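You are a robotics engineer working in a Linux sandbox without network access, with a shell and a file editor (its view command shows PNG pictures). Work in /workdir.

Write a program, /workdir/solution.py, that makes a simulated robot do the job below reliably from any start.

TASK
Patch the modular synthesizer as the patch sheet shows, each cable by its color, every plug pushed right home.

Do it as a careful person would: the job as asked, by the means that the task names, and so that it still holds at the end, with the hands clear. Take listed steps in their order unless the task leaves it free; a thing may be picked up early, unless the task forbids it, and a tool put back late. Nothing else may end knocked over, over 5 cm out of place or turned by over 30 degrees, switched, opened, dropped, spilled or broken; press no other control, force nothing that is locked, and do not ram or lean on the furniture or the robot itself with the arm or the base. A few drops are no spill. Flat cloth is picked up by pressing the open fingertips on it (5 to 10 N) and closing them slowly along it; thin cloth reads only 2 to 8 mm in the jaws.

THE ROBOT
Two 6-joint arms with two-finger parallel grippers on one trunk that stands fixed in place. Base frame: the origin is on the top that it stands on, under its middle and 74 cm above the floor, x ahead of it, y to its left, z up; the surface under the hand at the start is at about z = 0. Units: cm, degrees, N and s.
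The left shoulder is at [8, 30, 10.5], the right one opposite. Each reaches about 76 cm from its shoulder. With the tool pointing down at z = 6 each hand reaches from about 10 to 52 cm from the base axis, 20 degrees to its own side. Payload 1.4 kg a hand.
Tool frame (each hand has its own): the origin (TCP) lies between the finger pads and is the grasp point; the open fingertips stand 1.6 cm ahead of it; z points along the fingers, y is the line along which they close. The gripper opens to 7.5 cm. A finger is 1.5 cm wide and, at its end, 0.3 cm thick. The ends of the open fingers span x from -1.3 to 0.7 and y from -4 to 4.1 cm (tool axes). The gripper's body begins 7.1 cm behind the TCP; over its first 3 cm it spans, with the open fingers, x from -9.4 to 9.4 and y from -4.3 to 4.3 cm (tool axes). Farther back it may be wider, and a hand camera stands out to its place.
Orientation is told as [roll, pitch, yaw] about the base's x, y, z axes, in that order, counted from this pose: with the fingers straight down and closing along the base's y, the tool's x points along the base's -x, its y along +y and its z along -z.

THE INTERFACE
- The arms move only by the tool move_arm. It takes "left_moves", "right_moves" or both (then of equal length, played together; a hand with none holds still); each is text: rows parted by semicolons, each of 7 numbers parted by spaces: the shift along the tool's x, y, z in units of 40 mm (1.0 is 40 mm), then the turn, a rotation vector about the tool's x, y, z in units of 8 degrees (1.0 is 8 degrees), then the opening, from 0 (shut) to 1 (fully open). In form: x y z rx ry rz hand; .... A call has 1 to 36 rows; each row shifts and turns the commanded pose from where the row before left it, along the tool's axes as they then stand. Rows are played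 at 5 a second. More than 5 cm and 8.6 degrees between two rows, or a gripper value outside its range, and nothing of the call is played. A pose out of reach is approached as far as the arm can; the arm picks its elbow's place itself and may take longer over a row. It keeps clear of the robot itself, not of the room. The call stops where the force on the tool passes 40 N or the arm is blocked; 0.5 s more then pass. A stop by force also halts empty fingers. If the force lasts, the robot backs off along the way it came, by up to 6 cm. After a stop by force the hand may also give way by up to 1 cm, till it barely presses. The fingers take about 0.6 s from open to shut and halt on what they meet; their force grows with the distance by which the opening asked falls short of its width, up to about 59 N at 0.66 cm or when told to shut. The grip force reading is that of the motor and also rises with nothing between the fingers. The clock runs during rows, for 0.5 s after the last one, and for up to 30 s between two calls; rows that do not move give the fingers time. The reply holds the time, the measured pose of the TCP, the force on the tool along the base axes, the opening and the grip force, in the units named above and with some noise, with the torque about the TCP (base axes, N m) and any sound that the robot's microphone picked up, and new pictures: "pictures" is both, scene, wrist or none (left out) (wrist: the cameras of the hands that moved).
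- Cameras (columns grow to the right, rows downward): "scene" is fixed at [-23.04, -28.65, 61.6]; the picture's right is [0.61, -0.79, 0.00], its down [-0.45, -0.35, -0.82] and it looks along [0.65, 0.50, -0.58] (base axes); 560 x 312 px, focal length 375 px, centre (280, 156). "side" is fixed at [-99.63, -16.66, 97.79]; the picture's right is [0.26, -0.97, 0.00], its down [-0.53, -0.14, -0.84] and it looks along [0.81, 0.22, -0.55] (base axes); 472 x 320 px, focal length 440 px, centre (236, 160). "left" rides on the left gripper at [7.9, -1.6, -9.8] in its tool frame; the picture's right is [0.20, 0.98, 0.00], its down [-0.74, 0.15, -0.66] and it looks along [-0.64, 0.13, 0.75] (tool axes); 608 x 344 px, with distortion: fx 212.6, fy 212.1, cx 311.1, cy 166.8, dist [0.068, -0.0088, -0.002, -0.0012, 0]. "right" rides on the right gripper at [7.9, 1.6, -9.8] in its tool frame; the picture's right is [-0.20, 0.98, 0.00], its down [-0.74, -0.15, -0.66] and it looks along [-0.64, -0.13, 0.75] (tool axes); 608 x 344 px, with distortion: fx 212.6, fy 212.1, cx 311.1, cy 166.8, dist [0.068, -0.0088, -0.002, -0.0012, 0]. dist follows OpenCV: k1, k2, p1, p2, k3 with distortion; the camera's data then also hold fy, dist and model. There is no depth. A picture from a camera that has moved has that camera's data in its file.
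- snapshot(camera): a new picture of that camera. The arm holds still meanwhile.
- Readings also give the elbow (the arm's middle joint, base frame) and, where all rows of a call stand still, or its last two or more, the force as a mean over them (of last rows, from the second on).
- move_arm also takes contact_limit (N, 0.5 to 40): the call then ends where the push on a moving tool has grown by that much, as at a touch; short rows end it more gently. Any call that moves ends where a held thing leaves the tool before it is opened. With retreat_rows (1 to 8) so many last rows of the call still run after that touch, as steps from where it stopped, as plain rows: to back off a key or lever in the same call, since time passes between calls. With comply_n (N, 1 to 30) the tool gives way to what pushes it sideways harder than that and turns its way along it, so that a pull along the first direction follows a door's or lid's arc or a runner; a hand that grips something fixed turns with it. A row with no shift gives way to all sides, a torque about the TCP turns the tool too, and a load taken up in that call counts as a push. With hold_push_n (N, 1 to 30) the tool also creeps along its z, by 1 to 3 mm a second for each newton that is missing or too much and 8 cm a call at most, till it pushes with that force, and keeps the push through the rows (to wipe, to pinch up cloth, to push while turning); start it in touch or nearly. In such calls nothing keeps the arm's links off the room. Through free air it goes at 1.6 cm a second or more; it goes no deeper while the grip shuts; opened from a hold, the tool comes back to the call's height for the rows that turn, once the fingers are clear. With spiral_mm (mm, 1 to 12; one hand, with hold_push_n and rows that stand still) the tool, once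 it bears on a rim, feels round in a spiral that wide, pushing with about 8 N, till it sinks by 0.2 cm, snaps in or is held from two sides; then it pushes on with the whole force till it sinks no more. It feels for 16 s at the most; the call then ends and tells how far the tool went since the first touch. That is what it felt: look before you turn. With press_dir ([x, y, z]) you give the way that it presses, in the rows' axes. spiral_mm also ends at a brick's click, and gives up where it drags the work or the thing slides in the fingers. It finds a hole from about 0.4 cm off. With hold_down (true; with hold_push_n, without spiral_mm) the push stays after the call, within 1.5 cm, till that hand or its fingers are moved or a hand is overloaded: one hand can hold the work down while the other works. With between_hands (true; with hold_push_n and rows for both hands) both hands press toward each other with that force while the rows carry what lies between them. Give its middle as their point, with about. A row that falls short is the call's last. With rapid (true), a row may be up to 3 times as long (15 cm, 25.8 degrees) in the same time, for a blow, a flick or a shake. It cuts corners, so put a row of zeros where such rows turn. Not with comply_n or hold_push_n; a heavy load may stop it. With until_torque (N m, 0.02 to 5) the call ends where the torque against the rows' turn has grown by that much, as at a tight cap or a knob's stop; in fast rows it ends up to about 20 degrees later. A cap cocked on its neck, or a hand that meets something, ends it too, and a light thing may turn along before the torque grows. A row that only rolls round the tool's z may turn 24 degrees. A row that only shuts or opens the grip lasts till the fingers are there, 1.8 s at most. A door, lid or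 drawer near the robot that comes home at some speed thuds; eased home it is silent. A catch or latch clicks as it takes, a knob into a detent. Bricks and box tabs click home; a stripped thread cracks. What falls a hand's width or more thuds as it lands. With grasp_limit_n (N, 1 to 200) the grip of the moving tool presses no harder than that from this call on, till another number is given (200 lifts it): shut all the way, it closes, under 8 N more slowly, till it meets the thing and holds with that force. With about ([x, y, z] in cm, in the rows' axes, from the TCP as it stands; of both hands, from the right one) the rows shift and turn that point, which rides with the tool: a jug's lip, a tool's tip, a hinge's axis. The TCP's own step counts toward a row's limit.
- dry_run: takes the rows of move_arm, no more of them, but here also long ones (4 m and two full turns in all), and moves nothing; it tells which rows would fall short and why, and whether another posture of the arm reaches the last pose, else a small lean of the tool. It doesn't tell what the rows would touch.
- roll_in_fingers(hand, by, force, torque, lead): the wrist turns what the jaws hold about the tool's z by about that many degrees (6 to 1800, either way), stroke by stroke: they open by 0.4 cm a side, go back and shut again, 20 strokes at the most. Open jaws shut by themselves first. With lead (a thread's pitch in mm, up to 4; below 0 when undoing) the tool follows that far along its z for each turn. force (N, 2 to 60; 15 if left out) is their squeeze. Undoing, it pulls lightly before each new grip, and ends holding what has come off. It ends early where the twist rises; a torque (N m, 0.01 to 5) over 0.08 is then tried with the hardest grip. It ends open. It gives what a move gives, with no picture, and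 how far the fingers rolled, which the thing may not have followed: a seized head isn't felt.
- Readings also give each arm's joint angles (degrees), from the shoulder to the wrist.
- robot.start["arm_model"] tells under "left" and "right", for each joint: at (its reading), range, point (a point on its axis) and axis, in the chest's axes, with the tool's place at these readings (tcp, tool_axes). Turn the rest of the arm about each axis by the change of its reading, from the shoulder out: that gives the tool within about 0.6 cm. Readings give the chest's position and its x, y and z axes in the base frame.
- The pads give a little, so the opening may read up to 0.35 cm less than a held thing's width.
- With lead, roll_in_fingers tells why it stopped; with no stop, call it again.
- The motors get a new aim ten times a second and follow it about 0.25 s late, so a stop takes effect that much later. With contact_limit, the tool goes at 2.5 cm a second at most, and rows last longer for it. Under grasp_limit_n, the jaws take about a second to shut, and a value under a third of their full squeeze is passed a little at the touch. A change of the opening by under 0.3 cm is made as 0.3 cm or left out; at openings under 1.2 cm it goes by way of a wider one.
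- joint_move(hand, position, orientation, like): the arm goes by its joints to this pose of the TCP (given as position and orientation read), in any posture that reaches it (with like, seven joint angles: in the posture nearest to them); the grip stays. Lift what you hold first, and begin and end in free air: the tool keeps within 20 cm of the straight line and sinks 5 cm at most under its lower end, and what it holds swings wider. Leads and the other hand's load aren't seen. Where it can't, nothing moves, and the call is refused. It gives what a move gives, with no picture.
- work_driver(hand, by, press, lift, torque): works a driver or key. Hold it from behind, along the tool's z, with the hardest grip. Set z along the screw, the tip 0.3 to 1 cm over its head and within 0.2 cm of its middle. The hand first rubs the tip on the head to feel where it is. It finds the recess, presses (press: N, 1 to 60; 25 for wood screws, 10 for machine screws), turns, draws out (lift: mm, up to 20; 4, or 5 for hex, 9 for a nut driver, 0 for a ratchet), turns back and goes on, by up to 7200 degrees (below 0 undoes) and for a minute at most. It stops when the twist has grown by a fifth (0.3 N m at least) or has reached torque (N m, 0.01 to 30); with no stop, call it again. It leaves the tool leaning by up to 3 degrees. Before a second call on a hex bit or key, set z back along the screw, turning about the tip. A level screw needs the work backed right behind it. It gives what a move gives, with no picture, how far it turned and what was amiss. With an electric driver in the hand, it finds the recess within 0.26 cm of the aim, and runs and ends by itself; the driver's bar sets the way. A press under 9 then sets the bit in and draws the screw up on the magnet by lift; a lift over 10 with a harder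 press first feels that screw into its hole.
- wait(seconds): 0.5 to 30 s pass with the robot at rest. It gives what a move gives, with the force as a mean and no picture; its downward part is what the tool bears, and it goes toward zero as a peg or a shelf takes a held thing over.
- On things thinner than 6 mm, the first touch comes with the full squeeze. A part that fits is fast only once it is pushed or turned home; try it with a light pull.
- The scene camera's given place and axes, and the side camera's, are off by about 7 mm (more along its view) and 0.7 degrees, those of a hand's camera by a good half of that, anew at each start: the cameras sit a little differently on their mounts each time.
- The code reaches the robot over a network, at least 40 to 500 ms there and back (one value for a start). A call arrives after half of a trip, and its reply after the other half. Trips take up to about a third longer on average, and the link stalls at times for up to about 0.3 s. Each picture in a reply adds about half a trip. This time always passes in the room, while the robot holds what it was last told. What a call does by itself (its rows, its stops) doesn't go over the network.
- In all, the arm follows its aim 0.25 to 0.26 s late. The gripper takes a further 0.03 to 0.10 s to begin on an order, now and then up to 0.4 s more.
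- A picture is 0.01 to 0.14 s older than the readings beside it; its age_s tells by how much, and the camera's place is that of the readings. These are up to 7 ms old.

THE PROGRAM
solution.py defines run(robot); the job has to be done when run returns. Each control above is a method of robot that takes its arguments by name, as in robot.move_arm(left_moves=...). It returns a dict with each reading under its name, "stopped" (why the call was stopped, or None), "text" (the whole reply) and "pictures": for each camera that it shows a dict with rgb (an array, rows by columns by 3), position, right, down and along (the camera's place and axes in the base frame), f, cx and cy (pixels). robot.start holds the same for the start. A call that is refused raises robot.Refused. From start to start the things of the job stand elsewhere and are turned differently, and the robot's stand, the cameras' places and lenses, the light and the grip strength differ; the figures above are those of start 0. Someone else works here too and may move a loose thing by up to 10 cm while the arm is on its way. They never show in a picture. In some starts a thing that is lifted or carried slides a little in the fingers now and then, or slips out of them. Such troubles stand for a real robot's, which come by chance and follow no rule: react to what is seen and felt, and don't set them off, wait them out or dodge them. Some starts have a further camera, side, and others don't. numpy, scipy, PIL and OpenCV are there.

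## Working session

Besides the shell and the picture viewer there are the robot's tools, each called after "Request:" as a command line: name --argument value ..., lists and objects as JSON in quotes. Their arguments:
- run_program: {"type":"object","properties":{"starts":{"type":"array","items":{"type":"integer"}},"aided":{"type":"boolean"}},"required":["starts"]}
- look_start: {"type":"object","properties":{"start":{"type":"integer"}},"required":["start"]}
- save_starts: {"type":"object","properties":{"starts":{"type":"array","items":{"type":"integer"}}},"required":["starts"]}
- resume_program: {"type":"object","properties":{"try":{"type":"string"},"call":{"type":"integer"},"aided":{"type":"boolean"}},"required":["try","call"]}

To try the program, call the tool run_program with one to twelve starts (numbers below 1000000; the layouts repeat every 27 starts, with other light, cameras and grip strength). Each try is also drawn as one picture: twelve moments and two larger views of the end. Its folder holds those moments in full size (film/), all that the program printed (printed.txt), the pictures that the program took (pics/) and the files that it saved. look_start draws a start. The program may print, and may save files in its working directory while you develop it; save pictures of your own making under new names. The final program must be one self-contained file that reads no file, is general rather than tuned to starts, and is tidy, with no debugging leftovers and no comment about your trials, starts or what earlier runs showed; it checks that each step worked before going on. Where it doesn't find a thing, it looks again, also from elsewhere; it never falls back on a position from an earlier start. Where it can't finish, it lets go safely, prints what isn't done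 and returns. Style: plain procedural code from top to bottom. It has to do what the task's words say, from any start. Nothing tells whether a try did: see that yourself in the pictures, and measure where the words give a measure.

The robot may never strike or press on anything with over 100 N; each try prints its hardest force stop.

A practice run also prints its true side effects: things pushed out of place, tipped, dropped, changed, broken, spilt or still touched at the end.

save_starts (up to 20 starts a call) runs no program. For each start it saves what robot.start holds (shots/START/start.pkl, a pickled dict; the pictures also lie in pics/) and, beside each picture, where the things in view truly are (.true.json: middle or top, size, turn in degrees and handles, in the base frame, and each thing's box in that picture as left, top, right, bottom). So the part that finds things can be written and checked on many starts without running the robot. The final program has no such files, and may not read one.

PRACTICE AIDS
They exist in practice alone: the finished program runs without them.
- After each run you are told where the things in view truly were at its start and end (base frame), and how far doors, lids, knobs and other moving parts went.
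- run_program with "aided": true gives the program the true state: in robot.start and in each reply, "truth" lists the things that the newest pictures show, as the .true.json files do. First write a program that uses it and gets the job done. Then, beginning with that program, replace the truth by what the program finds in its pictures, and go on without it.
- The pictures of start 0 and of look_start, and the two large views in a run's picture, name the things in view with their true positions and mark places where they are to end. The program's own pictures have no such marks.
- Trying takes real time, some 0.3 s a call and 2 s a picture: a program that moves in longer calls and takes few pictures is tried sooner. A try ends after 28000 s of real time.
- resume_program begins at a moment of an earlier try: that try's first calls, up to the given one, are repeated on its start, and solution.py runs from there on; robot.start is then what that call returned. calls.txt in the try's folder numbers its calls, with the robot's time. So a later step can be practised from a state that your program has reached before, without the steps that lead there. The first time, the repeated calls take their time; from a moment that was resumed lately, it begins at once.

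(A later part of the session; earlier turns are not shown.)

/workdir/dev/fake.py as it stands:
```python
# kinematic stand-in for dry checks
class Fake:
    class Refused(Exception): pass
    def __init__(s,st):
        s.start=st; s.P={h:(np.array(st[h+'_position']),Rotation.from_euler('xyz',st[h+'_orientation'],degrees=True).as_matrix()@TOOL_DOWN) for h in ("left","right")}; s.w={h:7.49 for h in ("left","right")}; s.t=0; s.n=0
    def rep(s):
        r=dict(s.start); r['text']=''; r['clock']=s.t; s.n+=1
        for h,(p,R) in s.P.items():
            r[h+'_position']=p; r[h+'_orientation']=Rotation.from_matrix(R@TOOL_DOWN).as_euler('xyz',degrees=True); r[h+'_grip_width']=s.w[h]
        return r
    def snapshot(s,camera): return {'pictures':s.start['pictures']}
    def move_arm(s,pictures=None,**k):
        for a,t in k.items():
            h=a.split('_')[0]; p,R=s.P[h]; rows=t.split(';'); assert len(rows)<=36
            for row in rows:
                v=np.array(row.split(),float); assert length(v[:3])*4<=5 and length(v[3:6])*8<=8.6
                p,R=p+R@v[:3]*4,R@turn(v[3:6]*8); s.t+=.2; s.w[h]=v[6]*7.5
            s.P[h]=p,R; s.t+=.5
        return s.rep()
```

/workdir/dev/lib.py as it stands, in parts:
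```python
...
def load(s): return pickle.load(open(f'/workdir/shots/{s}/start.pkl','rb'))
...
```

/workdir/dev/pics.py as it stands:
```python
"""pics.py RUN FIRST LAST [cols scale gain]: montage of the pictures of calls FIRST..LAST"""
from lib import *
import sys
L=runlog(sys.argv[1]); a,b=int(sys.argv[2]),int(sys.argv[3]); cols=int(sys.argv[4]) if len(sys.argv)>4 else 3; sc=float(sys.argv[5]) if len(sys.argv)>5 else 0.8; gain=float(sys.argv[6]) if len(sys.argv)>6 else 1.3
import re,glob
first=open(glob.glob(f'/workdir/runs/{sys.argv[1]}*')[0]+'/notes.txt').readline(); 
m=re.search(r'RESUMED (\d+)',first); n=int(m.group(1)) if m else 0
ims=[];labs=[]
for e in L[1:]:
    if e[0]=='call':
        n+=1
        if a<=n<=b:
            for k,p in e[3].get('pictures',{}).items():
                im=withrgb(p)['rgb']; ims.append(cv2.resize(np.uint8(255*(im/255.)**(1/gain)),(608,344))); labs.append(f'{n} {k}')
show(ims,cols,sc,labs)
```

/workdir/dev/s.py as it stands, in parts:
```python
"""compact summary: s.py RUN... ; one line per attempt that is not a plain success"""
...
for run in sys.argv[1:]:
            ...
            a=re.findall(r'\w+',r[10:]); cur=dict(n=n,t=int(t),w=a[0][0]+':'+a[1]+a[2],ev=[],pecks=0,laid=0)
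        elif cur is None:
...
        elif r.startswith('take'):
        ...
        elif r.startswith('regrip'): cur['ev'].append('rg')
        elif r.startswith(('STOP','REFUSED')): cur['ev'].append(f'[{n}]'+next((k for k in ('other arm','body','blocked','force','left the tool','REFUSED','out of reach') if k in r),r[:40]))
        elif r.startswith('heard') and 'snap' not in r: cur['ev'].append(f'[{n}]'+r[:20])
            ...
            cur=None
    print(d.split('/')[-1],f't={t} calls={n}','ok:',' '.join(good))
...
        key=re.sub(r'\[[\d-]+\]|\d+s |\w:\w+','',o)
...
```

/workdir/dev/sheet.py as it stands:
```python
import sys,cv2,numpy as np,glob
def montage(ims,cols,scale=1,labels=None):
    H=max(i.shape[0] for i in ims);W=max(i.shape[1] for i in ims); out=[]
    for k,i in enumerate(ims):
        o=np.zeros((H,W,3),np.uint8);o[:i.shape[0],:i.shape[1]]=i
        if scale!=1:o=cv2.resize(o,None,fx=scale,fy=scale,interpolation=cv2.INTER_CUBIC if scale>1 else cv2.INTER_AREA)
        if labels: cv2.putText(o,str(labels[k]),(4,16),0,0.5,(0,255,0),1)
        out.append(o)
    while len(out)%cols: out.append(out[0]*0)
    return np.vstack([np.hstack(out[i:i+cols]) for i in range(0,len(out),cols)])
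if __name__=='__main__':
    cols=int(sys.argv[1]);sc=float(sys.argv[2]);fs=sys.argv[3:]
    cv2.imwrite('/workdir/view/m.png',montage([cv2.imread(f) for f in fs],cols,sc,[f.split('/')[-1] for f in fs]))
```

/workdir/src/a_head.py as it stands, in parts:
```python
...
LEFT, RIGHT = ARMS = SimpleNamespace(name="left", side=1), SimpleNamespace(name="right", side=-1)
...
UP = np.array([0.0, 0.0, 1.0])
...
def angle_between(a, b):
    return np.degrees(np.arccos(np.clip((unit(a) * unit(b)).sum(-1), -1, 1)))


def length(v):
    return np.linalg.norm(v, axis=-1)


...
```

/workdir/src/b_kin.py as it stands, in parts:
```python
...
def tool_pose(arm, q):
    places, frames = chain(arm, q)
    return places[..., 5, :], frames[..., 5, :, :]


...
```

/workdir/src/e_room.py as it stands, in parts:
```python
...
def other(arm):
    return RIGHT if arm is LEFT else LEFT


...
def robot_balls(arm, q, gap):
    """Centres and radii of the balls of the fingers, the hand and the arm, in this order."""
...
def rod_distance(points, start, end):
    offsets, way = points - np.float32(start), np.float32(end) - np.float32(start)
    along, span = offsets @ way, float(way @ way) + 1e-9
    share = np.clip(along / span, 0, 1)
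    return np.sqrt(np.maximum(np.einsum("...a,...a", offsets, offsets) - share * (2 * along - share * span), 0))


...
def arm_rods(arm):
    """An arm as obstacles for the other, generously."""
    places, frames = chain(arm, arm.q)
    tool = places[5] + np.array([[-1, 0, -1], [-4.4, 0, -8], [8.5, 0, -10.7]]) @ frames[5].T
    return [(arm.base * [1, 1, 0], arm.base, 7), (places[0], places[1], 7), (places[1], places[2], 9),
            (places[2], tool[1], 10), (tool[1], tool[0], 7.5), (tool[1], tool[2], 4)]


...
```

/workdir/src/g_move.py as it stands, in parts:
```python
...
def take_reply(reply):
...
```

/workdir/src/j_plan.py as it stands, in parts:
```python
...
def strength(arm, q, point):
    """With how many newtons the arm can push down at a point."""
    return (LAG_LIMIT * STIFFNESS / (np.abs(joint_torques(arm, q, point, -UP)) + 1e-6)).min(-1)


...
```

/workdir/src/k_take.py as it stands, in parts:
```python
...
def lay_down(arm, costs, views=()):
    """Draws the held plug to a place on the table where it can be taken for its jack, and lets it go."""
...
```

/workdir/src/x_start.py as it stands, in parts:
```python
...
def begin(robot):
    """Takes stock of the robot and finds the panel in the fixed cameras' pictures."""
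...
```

```bash
cd /workdir
python3 - <<'E'
p='/workdir/dev/s.py'; s=open(p).read()
s=s.replace("""        elif cur is None:
            if 'RAISED' in r or r.startswith(('STOP','REFUSED')): out.append(f'  [{n}] '+r[:130])""","""        elif cur is None:
            if 'RAISED' in r and 'back_off' in r and out: out[-1]+=' BO!'
            elif 'RAISED' in r and 'lay_down' not in r: out.append(f'  [{n}] '+r[:100])""")
s=s.replace("cur['ev'].append(f'[{n}]'+r[:60])","cur['ev'].append(f'[{n}]'+next((k for k in ('other arm','body','blocked','force','left the tool','REFUSED','out of reach') if k in r),r[:40]))")
s=s.replace("""print('\\n'.join(out)) if out else 0""","""
    last=None;k=0;shown=0
    for o in out+['']:
        key=re.sub(r'\\[[\\d-]+\\]|\\d+s |\\w:\\w+','',o)
        if key==last: k+=1; continue
        if k: print(f'     x{k} more')
        k=0;last=key;shown+=1
        if o and shown<=int(os.environ.get('N',14)): print(o[:170])
        elif shown>int(os.environ.get('N',14)): k=0; last=None""").replace("import sys,re,glob","import sys,re,glob,os").replace("' '.join(good)); ","' '.join(good))")
open(p,'w').write(s)
E
python3 dev/s.py 031_start8 | head -5
cat > dev/t25.py <<'E'
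exec(open('/workdir/dev/lib.py').read())
import re
seen=set()
for d in sorted(glob.glob('/workdir/runs/031*')):
    L=pickle.load(open(d+'/log.pkl','rb')); begin(Fake(L[0][1])); calls=[e for e in L if e[0]=='call']
    for l in open(d+'/notes.txt'):
        m=re.match(r'\[(\d+) .*STOP.*(left|right) hand out.*would meet (the other arm|the robot.s body)(.*)',l)
        if not m: continue
        r=calls[int(m[1])-1][3]; take_reply(dict(r,pictures={})); a=LEFT if m[2]=='left' else RIGHT; o=other(a)
        key=(d,tuple(np.round(a.q/8)))
        if key in seen: continue
        seen.add(key)
        c,rad=robot_balls(a,a.q,a.width); D=np.array([rod_distance(c,s,e)-rr-rad for s,e,rr in arm_rods(o)]); i,j=np.unravel_index(D.argmin(),D.shape)
        print(d[-2:],m[1],a.name[0],m[3][4:9],np.round(a.q).astype(int),np.round(tool_pose(a,a.q)[0]).astype(int),'| o',np.round(o.q[:4]).astype(int),np.round(tool_pose(o,o.q)[0]).astype(int),f'clear {D.min():.1f} rod{i} ball{j-len(c)}')
E
cd dev && python3 t25.py | head -50
```

```text
031_start8 t=1477 calls=573 ok: y:out0*/1 y:in2/3 r:out2/-1 r:in4*/1 [217]blocked g:out1/1 g:in6/-1 b:out4/1 w:out6/-1 w:in9**/2
  [106-129] r:out2 59s Ls90t0w1.05 lay Ls44t35! X  the fingers did not close on the plug's body
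  [132-170] r:out2 84s Ls50t30w1.09 p1 rg [166]blocked X  the plug did not snap home
  [266-302] g:in6 95s Rs56t34w1.05 p1 rg [298]blocked X  the plug did not snap home
  [305-319] g:in6 31s rg [315]blocked X  the plug did not snap home
13 756 l other [-86 -19 111  61 -34 -52] [14  5 18] | o [ 75 -25  96  52] [14 -1 31] clear -4.5 rod4 ball-22
t2 85 l other [-79  54  45  86   0  40] [ 17 -12   5] | o [-90 -25  96  56] [  6 -59  30] clear -2.4 rod2 ball-3
t2 202 l other [-81  36  62  83 -44 -85] [ 21 -10  12] | o [-89 -26  96  56] [  6 -59  31] clear -2.9 rod2 ball-3
t2 204 l other [-81  35  64  86 -44 -87] [21 -8 12] | o [-89 -26  96  56] [  6 -59  31] clear -2.6 rod2 ball-3
t2 372 l other [-83  28  76  79 -48 -86] [20 -7 12] | o [-88 -26  96  56] [  6 -58  31] clear -2.0 rod2 ball-3
t2 374 l other [-83  29  73  85 -49 -88] [20 -6 13] | o [-88 -26  96  57] [  6 -58  31] clear -2.2 rod2 ball-3
t3 27 l other [-82  37  68  69   0  82] [ 16 -14   7] | o [-89 -26  95  55] [  6 -59  32] clear -3.7 rod2 ball-3
t3 29 l other [-82  37  66  70   0  81] [ 16 -14   8] | o [-89 -26  95  55] [  6 -59  32] clear -4.0 rod2 ball-3
t3 121 l other [-86  31  81  63   1  33] [11 -9  5] | o [-90 -26  95  55] [  6 -59  32] clear -2.6 rod2 ball-3
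t3 130 l other [-82  44  64  68   1  31] [ 14 -13   4] | o [-90 -26  95  55] [  6 -59  32] clear -3.6 rod2 ball-3
t3 138 l other [-84  38  72  66   1  33] [ 12 -11   4] | o [-89 -26  95  55] [  6 -58  31] clear -3.8 rod2 ball-3
t3 348 l other [-68   2 105  55  -1  -7] [18  1 11] | o [ 74 -26  95  55] [13 -2 31] clear -5.1 rod4 ball-2
t3 352 l robot [-113  -14  103   71   11   61] [-4  5 19] | o [ 74 -26  95  55] [13 -2 31] clear 6.0 rod4 ball-9
t3 362 l other [-66   8  96  54 -12  72] [29 -2 15] | o [ 75 -27  96  55] [13 -3 31] clear -4.0 rod4 ball-1
t3 372 l other [-68   3  96  64  -2  -7] [18  1 15] | o [ 75 -27  95  55] [13 -3 32] clear -5.5 rod4 ball-2
t3 379 l other [-68   3 104  55  -1  -7] [18  1 11] | o [ 74 -25  95  55] [14 -2 32] clear -5.5 rod4 ball-3
t3 382 l other [-62  17  75  72   9  53] [25 -4 17] | o [ 75 -25  94  55] [14 -2 32] clear -3.9 rod3 ball-3
t3 586 r other [ 77  13 116  75  62  -1] [ 25 -13  14] | o [-75 -25 109  77] [11 13 19] clear -3.7 rod3 ball-3
t3 601 l other [-81  46  49  81   1  20] [ 14 -13   9] | o [ 74 -26  81  55] [13 -3 41] clear -4.2 rod5 ball-3
t3 639 l other [-81  45  53  81   1  20] [ 14 -11   8] | o [ 74 -26  81  55] [13 -3 41] clear -3.0 rod5 ball-3
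t3 644 l other [-81  43  57  82   1  20] [ 13 -10   8] | o [ 74 -26  81  55] [13 -3 41] clear -3.1 rod5 ball-3
t3 683 l other [-81  40  66  71   1  86] [ 17 -14   6] | o [-90 -26  95  55] [  6 -59  31] clear -3.6 rod2 ball-3
t3 774 l other [-86  30  83  64   0  46] [12 -8  5] | o [-90 -27  96  54] [  6 -58  31] clear -2.8 rod2 ball-3
t3 805 l other [-66   5  91  62   1  30] [22 -1 16] | o [ 75 -26  95  55] [13 -2 31] clear -4.8 rod4 ball-1
t4 817 r other [ 86  35  76  69   1 -22] [11  8  5] | o [ 90 -25  95  57] [ 6 59 30] clear -3.2 rod2 ball-3
t4 843 r other [84 43 66 76  1 -7] [11  8  4] | o [ 89 -25  95  58] [ 6 58 30] clear -3.2 rod2 ball-3
t4 845 r other [84 43 66 77  2 -7] [11  8  4] | o [ 89 -25  95  58] [ 6 58 30] clear -3.4 rod2 ball-3
t4 856 r other [ 86  38  72  75   3 -20] [11  7  5] | o [ 89 -24  95  57] [ 6 58 30] clear -3.8 rod2 ball-3
t4 889 r other [ 86  38  71  76   3 -21] [11  7  5] | o [ 89 -25  95  57] [ 6 58 30] clear -3.9 rod2 ball-3
t4 898 r other [ 87  35  74  74   5 -42] [12  7  6] | o [ 89 -25  95  57] [ 6 58 30] clear -3.7 rod2 ball-3
t4 968 l other [-71  25  86  65  -1  41] [21 -3  7] | o [ 30 -25 109  81] [ 20 -22  19] clear -4.3 rod3 ball-2
t4 1077 l other [-71  25  82  75  -5  17] [20 -1 10] | o [ 31 -25 109  81] [ 20 -22  19] clear -4.4 rod3 ball-2
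t4 1091 l other [-79  29  79  71 -20  21] [20 -4  9] | o [ 31 -25 109  81] [ 21 -22  19] clear -4.2 rod3 ball-2
t4 1108 l other [-72  24  89  57  -6  42] [23 -5  7] | o [ 30 -25 109  81] [ 21 -22  19] clear -4.9 rod3 ball-2
t4 1118 l other [-73  21  80  63 -10  19] [21 -6 12] | o [ 30 -25 109  81] [ 21 -22  19] clear -4.7 rod3 ball-2
t6 84 l other [-82  43  64  80 -10  75] [ 19 -10   6] | o [-90 -25  94  54] [  6 -59  32] clear -3.5 rod2 ball-3
t6 99 r other [62  6 82 70 14 11] [25 -1 20] | o [-59 -26 110  58] [19  8 21] clear -4.5 rod3 ball-20
t6 143 r other [59 19 74 75 11 84] [26  5 16] | o [-45 -27 112  57] [24 12 20] clear -4.4 rod3 ball-2
t6 163 l other [-70   6 120  68 -38 -14] [21 16  8] | o [ 75 -26  95  53] [13 -2 32] clear -4.1 rod4 ball-3
t6 288 l other [-66  40  60  78 -41 -79] [31 -7 10] | o [ 74 -26  95  55] [13 -2 32] clear -4.3 rod4 ball-4
t6 303 l other [-66  27  81  35 -20 -32] [ 29 -14  10] | o [ 75 -26  95  54] [13 -2 32] clear -5.1 rod4 ball-4
t6 305 l other [-66  27  80  37 -20 -32] [ 30 -14  11] | o [ 75 -26  95  53] [13 -2 33] clear -5.0 rod4 ball-4
```

```bash
cd /workdir && cat > dev/t26.py <<'E'
# lay_down: planned spot vs. truth at the next locate
import re,sys,ast
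run,a,b=sys.argv[1],int(sys.argv[2]),int(sys.argv[3])
import glob
for l in open(glob.glob(f'/workdir/runs/{run}*')[0]+'/notes.txt'):
    m=re.match(r'\[(\d+) t(\d+)\] +(.*)',l)
    if not m or not a<=int(m[1])<=b: continue
    r=re.sub(' +',' ',m[3])
    if r.startswith('locate'):
        T=re.findall(r'\(\[([^\]]*)\], (\S+), (\S+)\)',r); print(m[1],'  truth',' | '.join(f'{t[0]} y{t[1]} t{t[2]}' for t in T if not t[0].endswith('6.2')))
    if r.startswith('lay_down'):
        T=re.findall(r'\(\[([^\]]*)\], (\S+), (\S+)\)',r); print(m[1],'lay',re.search(r'None (\[[^\]]*\])',r)[1] if 'None [' in r else r[:60])
    if r.startswith('take'): print(m[1],r[:90])
E
python3 dev/t26.py 031_start4 40 135; python3 dev/t26.py 031_start13 200 290; python3 - <<'E'
import pickle,glob,numpy as np
for d in sorted(glob.glob('/workdir/runs/031*')):
    L=pickle.load(open(d+'/log.pkl','rb')); best={}; syn=[]; n=0
    for e in L:
        if e[0]=='call':
            n+=1; T=e[3].get('truth') or []
            for c in ('yellow','red','green','blue','white'):
                P=[t['centre'] for t in T if t['name']==c+' plug']
                if len(P)==2: best[c]=max(best.get(c,0),round(float(np.linalg.norm(np.subtract(*P))),1))
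            for t in T:
                if 'synth' in t['name'] and (not syn or np.linalg.norm(np.subtract(t['centre'],syn[-1][1]))>0.25): syn.append((n,t['centre'],t['yaw']))
    print(d[-7:],best,syn[:7])
E
```

```text
57   truth 48.8, 29.0, 0.7 y-135.0 t88
64 take [<left s120 t42 c1.8 [49.46 29.19 0.87 -0.61 0.77 -0.2 ]> yellow] -> None [ 0.52 0.04
68 lay [31.5 35.5 0.6]
71   truth 45.5, 29.3, 0.6 y-116.0 t90
77 take [<left s120 t30 c2.8 [46.26 29.69 0.6 -0.91 0.42 0. ]> yellow] -> None [ 0.56 0.09 1.
81 lay [29. 30.5 0.6]
84   truth 42.1, 26.9, 0.6 y-96.0 t90
90 take [<left s120 t30 c2.7 [42.71 27.25 0.6 -0.99 0.12 0. ]> yellow] -> None [ 0.55 0.12 1.
94 lay [29. 28. 0.6]
97   truth 41.5, 25.2, 0.6 y-87.0 t90
103 take [<left s120 t30 c2.7 [42.27 25.68 0.6 -1. -0.07 0. ]> yellow] -> None [ 0.5 0.1 1.04 
107 lay [29. 25.5 0.6]
109   truth 40.9, 24.2, 0.6 y-83.0 t90
115 take [<left s130 t40 c3.3 [41.91 24.6 0.6 -0.99 -0.13 0. ]> yellow] -> None [ 0.77 0.13 0.
119 lay [41.5 43. 0.6]
124   truth 45.0, 33.0, 0.6 y-148.0 t90
130 take [<left s-100 t10 c2.4 [46.04 32.88 0.6 -0.53 0.85 0. ]> yellow] -> None [-1.12 0.03 0
134 lay [39. 43. 0.6]
223   truth 20.9, -15.6, 0.6 y-48.0 t90
229 take [<right s90 t0 c1.8 [ 20.3 -15.03 0.6 -0.74 -0.67 0. ]> green] -> None [ 0.03 0.02 1.
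233 lay [ 21.5 -29.5 0.6]
235   truth 26.8, -24.8, 0.6 y172.0 t90
241 take [<right s-90 t0 c1.8 [ 26.16 -24.15 0.6 -0.15 -0.99 0. ]> green] -> None [-0.94 0. 0.
245 lay [ 26.5 -32. 0.6]
249   truth 30.0, -25.3, 0.6 y-176.0 t90
255 take [<right s-90 t0 c1.8 [ 29.29 -24.7 0.6 0.06 -1. 0. ]> green] -> None [-1.11 0. 0.95 -
259 lay [ 26.5 -32. 0.6]
263   truth 30.0, -25.3, 0.6 y-176.0 t90
269 take [<right s90 t0 c1.8 [ 29.28 -24.73 0.6 0.07 -1. 0. ]> green] -> None [ 0.4 0.04 1. 1.
273 lay [ 26.5 -32. 0.6]
275   truth 29.9, -25.5, 0.6 y-177.0 t90
281 take [<right s-90 t4 c1.1 [ 29.15 -24.91 0.69 0.06 -1. -0.07]> green] -> None [-1.11 0. 0.
285 lay [ 31.5 -32. 0.6]
290   truth 33.3, -26.5, 0.6 y-171.0 t90
start13 {'yellow': 17.5, 'red': 27.1, 'green': 22.5, 'blue': 38.6, 'white': 21.4} [(2, [46.8, -18.9, 3.2], -47.0)]
_start2 {'yellow': 22.3, 'red': 26.4, 'green': 37.2, 'blue': 26.0, 'white': 3.8} [(2, [38.2, -20.7, 3.2], -86.0)]
_start3 {'yellow': 35.1, 'red': 3.9, 'green': 27.1, 'blue': 27.3, 'white': 3.8} [(2, [46.2, -18.6, 3.2], -41.0), (745, [33.1, -9.5, 3.2], -48.0)]
_start4 {'yellow': 23.3, 'red': 36.0, 'green': 22.8, 'blue': 16.9, 'white': 37.5} [(2, [38.8, 9.2, 3.2], -142.0)]
_start6 {'yellow': 33.7, 'red': 23.9, 'green': 37.4, 'blue': 23.0, 'white': 16.1} [(2, [46.9, -18.0, 3.2], -44.0), (118, [46.7, -17.7, 3.2], -45.0), (303, [46.8, -18.4, 3.2], -43.0)]
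_start8 {'yellow': 19.3, 'red': 30.0, 'green': 26.7, 'blue': 21.5, 'white': 22.1} [(1, [46.6, -11.0, 3.2], -99.0)]
```

```bash
cd /workdir/dev && cat tr.py | head -20; python3 tr.py 031_start4 yellow 55 83 left | cut -c1-170; python3 pics.py 031_start4 55 72 3 0.7
```

```text
"""tr.py RUN COLOUR FIRST LAST: truth of a colour's plugs and the hand per call"""
from lib import *
import sys,re,glob
L=runlog(sys.argv[1]); col=sys.argv[2]; a,b=int(sys.argv[3]),int(sys.argv[4]); arm=sys.argv[5] if len(sys.argv)>5 else 'left'
first=open(glob.glob(f'/workdir/runs/{sys.argv[1]}*')[0]+'/notes.txt').readline(); 
m=re.search(r'RESUMED (\d+)',first); n=int(m.group(1)) if m else 0
for e in L[1:]:
    if e[0]=='call':
        n+=1; r=e[3]
        if a<=n<=b and 'clock' in r:
            print(n,r['clock'],r[arm+'_position'],[round(x) for x in r[arm+'_orientation']],'w',r[arm+'_grip_width'],'F',[round(x) for x in r[arm+'_contact_force']],*[(t['centre'],round(t['yaw']),t['tilt']) for t in r.get('truth',[]) if col in t['name']])
55 142.5 [48.79, 23.75, 12.25] [-2, -20, -12] w 2.64 F [2, 0, 1] ([49.6, 23.1, 6.2], -100, 2) ([48.8, 29.0, 0.7], -135, 88)
56 144.9 [38.79, 37.41, 10.49] [-21, -13, 2] w 2.64 F [-2, 0, -1] ([49.6, 23.1, 6.2], -100, 2) ([48.8, 29.0, 0.7], -135, 88)
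57 149.4 [44.28, 29.2, 9.87] [4, -14, 88] w 2.64 F [-2, 0, -1] ([49.6, 23.1, 6.2], -100, 2) ([48.8, 29.0, 0.7], -135, 88)
58 157.7 [48.4, 29.23, 5.59] [-4, -41, -50] w 3.06 F [0, 0, 2] ([49.6, 23.1, 6.2], -100, 2) ([48.8, 29.0, 0.7], -135, 88)
59 158.6 [48.33, 29.29, 5.5] [-4, -41, -50] w 3.06 F [-1, 0, 0] ([49.6, 23.1, 6.2], -100, 2) ([48.8, 29.0, 0.7], -135, 88)
60 161.2 [49.06, 28.94, 3.07] [-3, -41, -50] w 3.06 F [0, 1, -1] ([49.6, 23.1, 6.2], -100, 2) ([48.8, 29.0, 0.7], -135, 88)
61 163.5 [48.98, 28.59, 1.21] [-4, -41, -48] w 3.02 F [-3, 0, 4] ([49.6, 23.1, 6.2], -100, 2) ([48.8, 29.0, 0.7], -135, 88)
62 164.8 [48.94, 28.62, 1.17] [-4, -41, -48] w 3.02 F [-6, -1, 5] ([49.6, 23.1, 6.2], -100, 2) ([48.8, 29.0, 0.7], -135, 88)
63 165.9 [49.19, 28.71, 1.15] [-3, -41, -48] w 1.12 F [-4, 0, 4] ([49.6, 23.1, 6.2], -100, 2) ([48.9, 29.1, 0.6], -139, 89)
64 168.7 [48.87, 29.35, 5.12] [-3, -42, -48] w 1.03 F [1, 0, 0] ([49.6, 23.0, 6.2], -100, 1) ([48.6, 29.6, 4.5], -138, 89)
65 171.7 [38.7, 32.46, 3.73] [-4, -39, -20] w 1.03 F [-1, -1, -2] ([49.6, 23.0, 6.2], -100, 1) ([38.3, 32.7, 3.3], -112, 90)
66 174.6 [31.24, 34.64, 1.48] [-4, -41, -20] w 1.03 F [-1, -1, 0] ([49.6, 23.0, 6.2], -100, 1) ([30.8, 35.2, 1.0], -110, 88)
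67 175.7 [31.25, 34.67, 1.48] [-4, -41, -20] w 3.02 F [0, -1, 0] ([49.6, 23.0, 6.2], -100, 1) ([45.5, 29.3, 0.6], -116, 90)
68 178.2 [30.67, 35.25, 6.85] [-3, -42, -20] w 3.02 F [0, 0, 1] ([49.6, 23.0, 6.2], -100, 1) ([45.5, 29.3, 0.6], -116, 90)
69 180.3 [27.38, 38.2, 11.93] [-2, -19, -19] w 3.02 F [2, 1, 1] ([49.6, 23.0, 6.2], -100, 1) ([45.5, 29.3, 0.6], -116, 90)
70 186.1 [56.15, 26.86, 13.51] [-20, -22, 86] w 3.02 F [-5, 0, -2] ([49.6, 23.0, 6.2], -100, 1) ([45.5, 29.3, 0.6], -116, 90)
71 194.4 [51.71, 33.45, 7.37] [-3, -14, -57] w 3.02 F [-1, 0, -1] ([49.6, 23.0, 6.2], -100, 1) ([45.5, 29.3, 0.6], -116, 90)
72 200.2 [45.53, 29.56, 5.77] [-2, -28, -25] w 3.02 F [1, 0, -1] ([49.6, 23.0, 6.2], -100, 1) ([45.5, 29.3, 0.6], -116, 90)
73 202.6 [46.1, 29.22, 3.39] [-1, -29, -26] w 3.02 F [0, -1, 1] ([49.6, 23.0, 6.2], -100, 1) ([45.5, 29.3, 0.6], -116, 90)
74 205.0 [45.91, 29.14, 1.18] [-2, -28, -26] w 3.02 F [-2, 0, 4] ([49.6, 23.0, 6.2], -100, 1) ([45.5, 29.3, 0.6], -116, 90)
75 206.3 [45.91, 29.2, 1.16] [-2, -28, -26] w 3.02 F [-3, 0, 6] ([49.6, 23.0, 6.2], -100, 1) ([45.5, 29.3, 0.6], -116, 90)
76 207.4 [45.93, 29.12, 1.16] [-2, -28, -26] w 1.08 F [-4, 0, 7] ([49.6, 23.0, 6.2], -100, 1) ([45.6, 29.4, 0.6], -116, 90)
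77 209.9 [45.44, 29.34, 5.11] [-2, -28, -26] w 1.04 F [0, 0, 1] ([49.6, 23.0, 6.2], -100, 1) ([45.1, 29.5, 4.5], -117, 91)
78 212.7 [36.39, 29.68, 3.99] [-1, -27, -9] w 1.04 F [1, 0, -2] ([49.6, 23.0, 6.2], -100, 1) ([36.0, 29.9, 3.4], -100, 91)
79 215.5 [28.89, 29.93, 1.63] [-1, -28, -9] w 1.04 F [0, 0, 0] ([49.5, 23.0, 6.2], -100, 1) ([28.6, 30.1, 1.1], -98, 89)
80 216.6 [28.89, 29.91, 1.63] [-1, -28, -9] w 2.94 F [-1, -1, -1] ([49.5, 23.0, 6.2], -100, 1) ([42.1, 26.9, 0.6], -96, 90)
81 219.1 [28.22, 30.02, 6.89] [-1, -29, -9] w 2.94 F [1, 0, 1] ([49.5, 23.0, 6.2], -100, 1) ([42.1, 26.9, 0.6], -96, 90)
82 222.7 [24.81, 32.38, 12.05] [18, -15, -59] w 2.94 F [-1, 0, -1] ([49.5, 23.0, 6.2], -100, 1) ([42.1, 26.9, 0.6], -96, 90)
83 226.1 [56.99, 33.13, 9.07] [29, -33, -97] w 2.94 F [-1, -1, -1] ([49.5, 23.0, 6.2], -100, 1) ([42.1, 26.9, 0.6], -96, 90)
```

View /workdir/view/m.png

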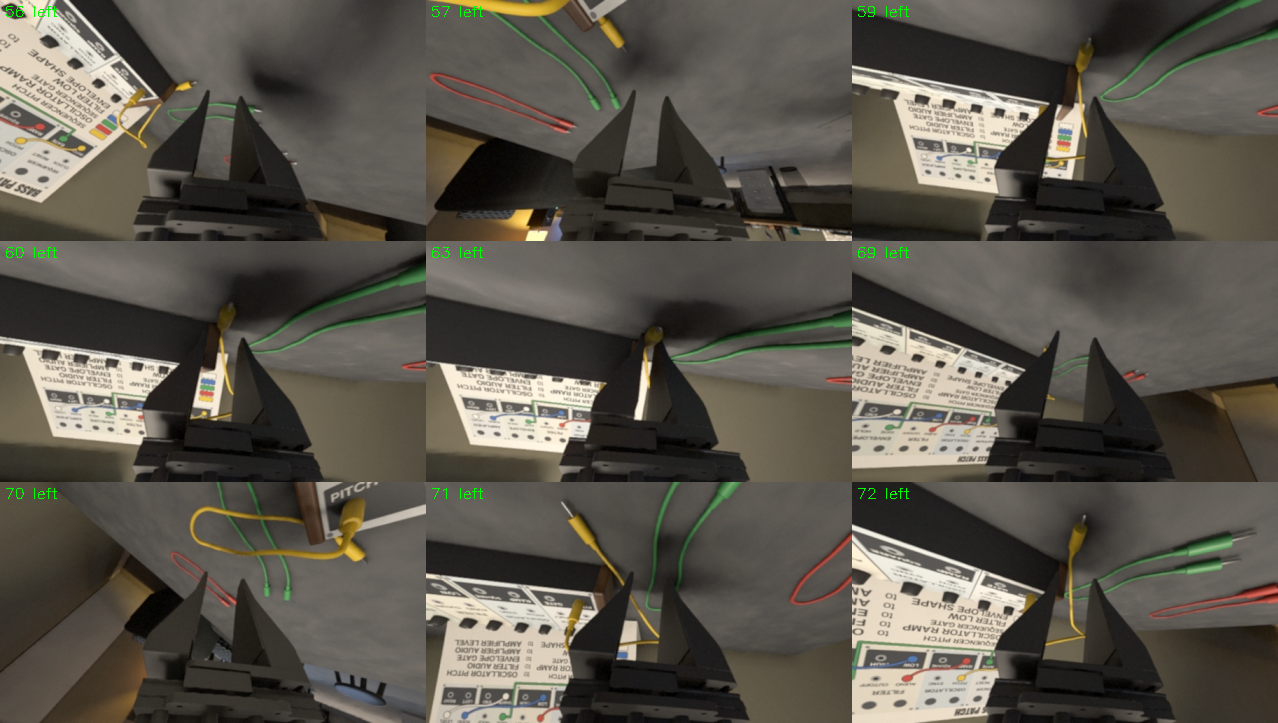

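```bash
cd /workdir
cat > dev/t27.py <<'E'
exec(open('/workdir/dev/lib.py').read())
import re
for d in sorted(glob.glob(f'/workdir/runs/{sys.argv[1]}*')):
    L=pickle.load(open(d+'/log.pkl','rb')); begin(Fake(L[0][1])); calls=[e for e in L if e[0]=='call']
    txt=open(d+'/notes.txt').read(); m=re.search(r'RESUMED (\d+)',txt); base=int(m[1]) if m else 0
    prev=None;col=None
    for l in txt.split('\n'):
        m=re.match(r'\[(\d+) t\d+\] +(\S+) (.*)',l)
        if not m: continue
        n=int(m[1])
        if m[2]=='>>' and 'plug_in' in m[3]: col=re.findall(r'\w+',m[3])[1]
        if m[2] in('regrip',) and 'RAISED' not in l: prev=n
        if m[2]=='push_in' and prev:
            w=re.findall(r'\w+',m[3]); arm=w[0]; a=LEFT if arm=='left' else RIGHT
            rs=[c[3] for c in calls[prev-1-base:n-base] if 'clock' in c[3]]
            p=np.array(rs[0][arm+'_position'])
            def pl(r):
                T=[t for t in r['truth'] if t['name']==col+' plug']
                return min(T,key=lambda t:np.linalg.norm(np.array(t['centre'])-p)) if T else dict(centre=[0,0,0],tilt=0)
            take_reply(dict(rs[0],pictures={})); P,R=tool_pose(a,a.q)
            snap=[i for i,r in enumerate(rs) if 'snap' in str(r.get('heard'))]
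            if len(sys.argv)<3 or not snap: print(d[-2:],prev,col[0],arm[0],w[1]+w[2],f'r{length((p-a.base)[:2]):.0f} t{angle_between(R[:,2],-UP):.0f} J5 {a.q[4]:.0f} S{strength(a,a.q,P-UP*3):.0f} w{a.width}',' '.join(f"{pl(r)['centre'][2]}/{pl(r)['tilt']}:{r[arm+'_contact_force'][2]:.0f}"+('!' if r['stopped'] else '') for r in rs[:-1]),'SNAP' if snap else '--',snap[0] if snap else '')
            prev=None
E
cd dev; python3 t27.py 031 | cut -c1-150
```

```text
13 34 y r out0 r33 t27 J5 -1 S30 w1.06 6.8/2:1 6.7/2:10 6.6/3:18 6.4/3:21 6.4/3:29 6.4/3:20 6.4/3:28 6.4/3:32 6.4/2:5 -- 
13 51 y r out0 r33 t27 J5 -1 S29 w1.06 6.4/1:0 6.3/1:12 6.3/1:0 SNAP 1
13 102 y l in2 r54 t32 J5 -6 S23 w1.1 6.4/2:-0 6.4/2:11 6.2/2:16 6.2/2:0 SNAP 2
13 135 r r out2 r34 t26 J5 0 S31 w1.1 6.7/2:2 6.7/2:13 6.4/3:18 6.4/3:23 6.3/3:29 6.2/2:20 6.2/2:3 SNAP 5
13 170 r r in4 r41 t27 J5 1 S30 w1.1 6.8/2:1 6.7/2:11 6.6/3:20 6.5/3:24 6.4/3:29 6.3/3:21 6.2/3:28 6.2/3:5 SNAP 6
13 207 g r out1 r33 t27 J5 -0 S30 w1.1 6.8/1:0 6.7/1:11 6.2/2:16 6.2/2:1 SNAP 2
13 639 b r out4 r37 t26 J5 -1 S31 w1.1 6.8/2:0 6.7/2:13 6.2/2:19 6.2/2:4 SNAP 2
13 667 b r in8 r49 t27 J5 0 S25 w1.1 6.8/3:-0 6.7/3:10 6.6/3:15 6.5/3:24 6.4/3:26 6.4/3:20 6.4/3:25 6.4/3:5! 6.4/3:3 -- 
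13 687 b r in8 r49 t31 J5 -12 S25 w1.1 6.4/1:0 6.4/1:10 6.2/1:14 6.2/1:-0 SNAP 2
13 736 w r out6 r41 t26 J5 -1 S31 w1.1 6.7/1:0 6.7/1:12 6.2/1:20 6.2/1:3 SNAP 2
13 790 w r in9 r52 t41 J5 -29 S23 w1.06 6.6/1:1 6.6/1:13 6.6/1:16 6.2/1:24 6.2/1:4 SNAP 3
t2 55 y r out0 r37 t22 J5 1 S35 w1.08 6.7/2:0 6.7/2:14 6.2/2:19 6.2/2:1 SNAP 2
t2 186 y l in2 r51 t21 J5 -1 S25 w1.08 6.7/2:-1 6.6/2:11 6.2/2:18 6.2/2:2 SNAP 2
t2 306 r r out2 r33 t23 J5 4 S39 w1.08 6.8/1:-1 6.6/2:12 6.2/2:18 6.2/2:1 SNAP 2
t2 337 r l in4 r57 t37 J5 -20 S22 w1.08 6.9/3:1 6.7/3:11 6.7/3:15 6.6/3:1! 6.6/3:2 -- 
t2 354 r r in4 r33 t22 J5 1 S39 w1.15 6.6/3:-0 6.6/3:10 6.2/0:18 6.2/0:0 SNAP 2
t2 589 b r out4 r29 t23 J5 9 S42 w1.06 6.8/1:-1 6.4/1:11 6.2/2:20 6.2/2:4 SNAP 2
t2 620 b r in8 r33 t22 J5 1 S39 w1.08 6.7/1:-1 6.6/1:11 6.2/1:18 6.2/1:0 SNAP 2
t3 320 g r out1 r32 t25 J5 -12 S39 w1.08 6.8/3:1 6.7/3:11 6.5/3:18 6.5/3:23 6.5/3:29 6.5/3:20 6.5/3:30 6.5/3:33 6.5/3:2 -- 
t3 337 g r out1 r32 t24 J5 -9 S38 w1.11 6.5/1:0 6.3/1:12 6.3/1:2 SNAP 1
t3 445 g r in6 r45 t14 J5 -1 S28 w1.11 6.7/2:1 6.7/1:13 6.2/1:17 6.2/1:0 SNAP 2
t3 480 b r out4 r37 t24 J5 -2 S35 w1.1 7.0/3:-0 6.8/4:11 6.6/4:18 6.6/4:23 6.6/4:31 6.6/4:22 6.6/4:29 6.6/4:3! 6.6/4:4 -- 
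t3 498 b r out4 r37 t24 J5 -2 S35 w1.1 6.6/1:1 6.6/1:13 6.2/1:20 6.2/1:-1 SNAP 2
t3 539 b r in8 r50 t41 J5 -32 S25 w1.09 7.2/4:0 6.8/4:11 6.7/4:18 6.7/4:24 6.7/4:4! 6.7/4:3 -- 
t3 554 b r in8 r50 t30 J5 -16 S25 w1.09 6.7/1:-0 6.6/1:13 6.2/1:18 6.2/1:0 SNAP 2
t3 669 y r out0 r31 t24 J5 -2 S36 w1.11 6.7/1:-0 6.2/2:9 6.2/2:-0 SNAP 1
t4 49 y l out0 r44 t21 J5 3 S29 w1.04 6.8/1:1 6.7/1:12 6.4/2:18 6.2/2:24 6.2/2:1 SNAP 3
t4 504 r l out2 r39 t21 J5 3 S33 w1.04 6.7/1:1 6.6/1:12 6.2/1:18 6.2/1:0 SNAP 2
t4 612 r l in4 r38 t21 J5 1 S33 w1.04 6.7/2:0 6.7/2:13 6.6/2:19 6.2/2:23 6.2/2:2 SNAP 3
t4 645 g l out1 r41 t22 J5 8 S31 w1.06 6.8/1:0 6.7/1:13 6.5/1:20 6.4/1:24 6.4/1:2! 6.4/1:1 -- 
t4 662 g l out1 r41 t34 J5 29 S31 w1.04 6.4/1:-0 6.4/1:12 6.4/1:20 6.4/1:23 6.2/1:30 6.2/1:2 SNAP 4
t4 744 g l in6 r36 t21 J5 -0 S35 w1.04 6.8/2:0 6.7/3:12 6.2/2:18 6.2/2:1 SNAP 2
t4 773 b l out4 r35 t22 J5 2 S36 w1.06 6.8/2:-0 6.2/1:8 6.2/1:-0 SNAP 1
t4 799 b l in8 r35 t21 J5 1 S36 w1.06 6.8/2:1 6.5/2:11 6.2/2:19 6.2/2:-1 SNAP 2
t4 1067 y l in2 r42 t22 J5 12 S30 w1.08 6.8/2:1 6.7/2:13 6.6/2:20 6.2/2:22 6.2/2:2 SNAP 3
t4 1160 w l in9 r35 t21 J5 -1 S36 w1.06 6.8/2:0 6.7/3:13 6.2/2:18 6.2/2:-0 SNAP 2
t6 51 y r out0 r32 t26 J5 -0 S31 w1.09 6.8/2:0 6.7/2:10 6.6/2:18 6.3/3:22 6.3/3:28 6.3/3:20 6.3/2:28 6.2/2:33 6.2/2:1 SNAP 7
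t6 194 r r out2 r34 t26 J5 -1 S32 w1.09 6.8/2:2 6.7/2:11 6.6/2:18 6.6/2:22 6.4/3:28 6.4/3:20 6.4/3:29 6.3/2:32 6.3/2:5 -- 
t6 211 r r out2 r35 t26 J5 -1 S31 w1.09 6.3/2:0 6.3/2:10 6.2/2:19 6.2/2:1 SNAP 2
t6 253 r r in4 r41 t26 J5 -1 S31 w1.11 7.2/5:-0 6.8/5:11 6.8/5:20 6.8/5:23 6.8/5:31 6.8/5:22 6.8/5:30 6.8/5:5! 6.8/5:5 -- 
t6 271 r r in4 r41 t26 J5 -12 S31 w1.09 6.8/2:-0 6.7/2:11 6.3/2:18 6.2/3:22 6.2/3:2 SNAP 3
t6 461 b r out4 r37 t25 J5 -3 S33 w1.09 7.0/7:-0 7.0/7:12 7.0/7:20 7.0/7:24 7.0/7:30 6.9/7:21 6.9/7:30 6.9/7:34 6.9/7:4 -- 
t6 479 b r out4 r38 t26 J5 -10 S34 w1.11 7.0/4:0 6.8/4:13 6.7/4:20 6.7/4:26 6.7/4:30 6.7/4:22 6.7/4:30 6.7/4:5! 6.7/4:4 -- 
t6 497 b r out4 r38 t26 J5 -3 S32 w1.09 6.7/2:0 6.7/1:13 6.2/2:19 6.2/2:0 SNAP 2
t6 535 b r in8 r50 t26 J5 -1 S25 w1.11 6.9/5:2 6.8/5:10 6.8/5:19 6.8/5:24 6.8/5:4! 6.8/5:4 -- 
t6 551 b r in8 r50 t36 J5 -26 S25 w1.09 6.8/2:1 6.6/2:12 6.2/2:15 6.2/2:4 SNAP 2
t6 610 w r out6 r42 t27 J5 0 S30 w1.09 6.8/3:0 6.8/3:13 6.7/4:18 6.6/4:23 6.6/4:30 6.6/4:23 6.6/4:29 6.6/4:5! 6.6/4:5 -- 
t6 628 w r out6 r42 t31 J5 -20 S30 w1.11 6.6/2:0 6.6/2:12 6.2/2:18 6.2/2:1 SNAP 2
t6 700 w r in9 r52 t42 J5 -32 S24 w1.08 7.0/1:1 6.7/1:11 6.2/1:16 6.2/1:2 SNAP 2
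t6 788 y r in2 r38 t26 J5 -1 S32 w1.11 6.8/2:0 6.7/2:12 6.2/1:18 6.2/1:0 SNAP 2
t8 62 y l out0 r45 t24 J5 -0 S28 w1.08 6.7/1:1 6.6/1:11 6.2/1:20 6.2/1:2 SNAP 2
t8 101 y r in2 r50 t26 J5 3 S25 w1.07 6.7/2:-0 6.6/2:12 6.2/2:15 6.2/2:-1 SNAP 2
t8 162 r l out2 r48 t24 J5 0 S26 w1.09 6.9/4:0 6.8/4:10 6.7/5:18 6.7/5:23 6.7/5:2! 6.7/5:2 -- 
t8 179 r r out2 r48 t37 J5 29 S26 w1.05 6.7/1:-0 6.7/1:11 6.2/2:17 6.2/2:0 SNAP 2
t8 226 r l in4 r55 t29 J5 1 S23 w1.08 6.7/2:-0 6.4/2:13 6.2/2:16 6.2/2:-1 SNAP 2
t8 261 g l out1 r46 t24 J5 -1 S27 w1.05 6.8/1:0 6.7/1:11 6.2/1:16 6.2/1:2 SNAP 2
t8 291 g r in6 r41 t26 J5 4 S31 w1.08 6.8/5:1 6.8/5:14 6.8/5:20 6.8/5:25 6.8/5:31 6.7/5:24 6.7/4:30 6.7/4:4! 6.7/4:4 -- 
t8 309 g r in6 r42 t27 J5 10 S30 w1.08 6.7/2:0 6.7/2:13 6.4/3:20 6.4/3:25 6.4/3:31 6.4/3:24 6.3/3:4! 6.3/3:4 -- 
t8 326 g r in6 r41 t27 J5 7 S30 w1.07 6.3/2:1 6.3/2:11 6.2/2:19 6.2/2:-0 SNAP 2
t8 356 b r out4 r42 t26 J5 1 S30 w1.07 6.7/2:-1 6.6/2:12 6.4/2:20 6.2/2:23 6.2/2:4 SNAP 3
t8 450 w r out6 r38 t27 J5 1 S30 w1.08 6.8/4:1 6.8/5:13 6.8/5:20 6.8/5:24 6.8/5:32 6.8/5:21 6.8/5:31 6.8/5:34 6.8/5:4! -- 
t8 468 w r out6 r38 t26 J5 5 S31 w1.08 6.8/0:0 6.7/1:11 6.2/1:16 6.2/1:-1 SNAP 2
t8 537 w r in9 r37 t27 J5 4 S31 w1.08 6.8/1:1 6.4/2:10 6.2/2:18 6.2/2:3 SNAP 2
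```

```bash
cd /workdir/dev; python3 tr.py 031_start8 blue 358 410 right | cut -c1-150 | awk 'NR%2==1'; python3 pics.py 031_start8 362 384 3 0.7
```

```text
358 940.8 [41.98, -8.13, 8.2] [-1, -25, 31] w 1.07 F [-4, -3, 20] ([42.7, -8.5, 6.4], -59, 2) ([33.8, -24.8, 1.0], 153, 77)
360 944.3 [42.18, -8.05, 8.27] [-1, -24, 31] w 1.07 F [-2, -2, 4] ([42.7, -8.5, 6.2], -59, 2) ([33.8, -24.8, 1.0], 153, 77)
362 948.1 [41.99, -8.48, 12.86] [-1, -24, 31] w 2.56 F [0, 0, -1] ([42.7, -8.5, 6.2], -59, 2) ([33.8, -24.8, 1.0], 153, 77)
364 953.7 [30.57, -22.59, 9.88] [-43, -8, 98] w 2.56 F [0, 0, 0] ([42.7, -8.5, 6.2], -59, 2) ([33.8, -24.8, 1.0], 153, 77)
366 960.3 [32.71, -22.02, 4.54] [-45, 2, 41] w 3.76 F [-1, 1, -1] ([42.7, -8.5, 6.2], -59, 2) ([33.8, -24.8, 1.0], 153, 77)
368 963.4 [33.53, -23.28, 3.34] [-46, 4, 42] w 0.0 F [0, 0, 0] ([42.7, -8.5, 6.2], -59, 1) ([34.7, -25.2, 1.1], 158, 79)
370 965.5 [33.53, -23.29, 3.35] [-46, 4, 42] w 2.6 F [-2, 1, 1] ([42.6, -8.5, 6.2], -59, 1) ([34.6, -25.1, 1.1], 157, 79)
372 969.9 [29.29, -17.66, 11.67] [-44, 12, 59] w 2.6 F [0, 0, 0] ([42.6, -8.5, 6.2], -59, 1) ([34.6, -25.1, 1.1], 157, 79)
374 975.1 [30.96, -19.95, 5.49] [-59, 0, 43] w 3.8 F [0, -1, 0] ([42.6, -8.5, 6.2], -59, 1) ([34.6, -25.1, 1.1], 157, 79)
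376 979.7 [34.07, -23.1, 3.46] [-60, 1, 43] w 3.8 F [0, -1, 1] ([42.6, -8.5, 6.2], -59, 1) ([35.2, -25.4, 1.1], 160, 80)
378 982.0 [33.94, -23.28, 2.76] [-61, 3, 43] w 0.0 F [-1, -2, 1] ([42.6, -8.5, 6.2], -59, 1) ([36.0, -25.4, 0.9], 164, 80)
380 984.1 [34.02, -23.36, 2.91] [-62, 3, 43] w 2.59 F [-1, 2, 1] ([42.6, -8.5, 6.2], -59, 1) ([36.0, -25.4, 0.9], 164, 80)
382 989.2 [28.07, -17.23, 10.51] [-46, 32, 80] w 2.6 F [0, 0, -1] ([42.6, -8.5, 6.2], -59, 1) ([36.0, -25.4, 0.9], 164, 80)
384 993.9 [30.11, -23.01, 12.67] [-44, -8, 97] w 2.6 F [0, 0, -1] ([42.6, -8.5, 6.2], -59, 1) ([36.0, -25.4, 0.9], 164, 80)
386 997.0 [26.76, -23.16, 16.39] [-44, -9, 97] w 2.6 F [-1, -2, 0] ([42.6, -8.5, 6.2], -59, 1) ([36.0, -25.4, 0.9], 164, 80)
388 1002.5 [26.86, -21.63, 11.77] [-52, 12, 84] w 2.6 F [-1, -2, -2] ([42.6, -8.5, 6.2], -59, 1) ([36.0, -25.4, 0.9], 164, 80)
390 1009.1 [33.29, -21.89, 3.72] [-74, -5, 49] w 3.8 F [0, -2, 0] ([42.6, -8.5, 6.2], -59, 1) ([36.0, -25.4, 0.9], 164, 80)
392 1012.6 [34.33, -23.16, 3.03] [-74, -3, 48] w 3.74 F [-2, -1, 7] ([42.6, -8.5, 6.2], -59, 1) ([36.0, -25.4, 0.9], 164, 80)
394 1014.7 [34.1, -23.3, 2.45] [-74, -3, 48] w 0.0 F [0, 0, 0] ([42.6, -8.5, 6.2], -59, 1) ([36.8, -25.5, 0.8], 168, 77)
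396 1018.9 [30.85, -19.86, 4.06] [-75, -3, 49] w 2.6 F [1, 1, 0] ([42.6, -8.5, 6.2], -59, 1) ([36.8, -25.5, 0.8], 168, 77)
398 1024.5 [28.8, -19.74, 11.75] [-52, 10, 87] w 2.6 F [-1, -1, 1] ([42.6, -8.5, 6.2], -59, 1) ([36.8, -25.5, 0.8], 168, 77)
400 1033.3 [34.02, -20.52, 3.79] [-76, -16, 31] w 3.8 F [-3, 2, 1] ([42.6, -8.5, 6.2], -59, 1) ([36.6, -26.1, 0.6], 169, 90)
402 1035.4 [34.0, -20.51, 3.78] [-76, -16, 31] w 3.8 F [-3, -1, 2] ([42.6, -8.6, 6.2], -59, 1) ([36.6, -26.1, 0.6], 169, 90)
404 1042.2 [28.13, -22.9, 15.36] [-43, -8, 99] w 3.8 F [-1, 0, 0] ([42.6, -8.6, 6.2], -59, 1) ([36.7, -25.8, 0.8], 167, 80)
406 1051.1 [29.76, -27.67, 10.63] [31, -2, -76] w 3.8 F [0, 0, 0] ([42.6, -8.6, 6.2], -59, 1) ([36.7, -25.8, 0.8], 167, 80)
409 1056.0 [31.57, -30.97, 5.37] [49, -16, -47] w 3.8 F [0, 0, 0] ([42.6, -8.6, 6.2], -59, 1) ([36.7, -25.8, 0.8], 167, 80)
```

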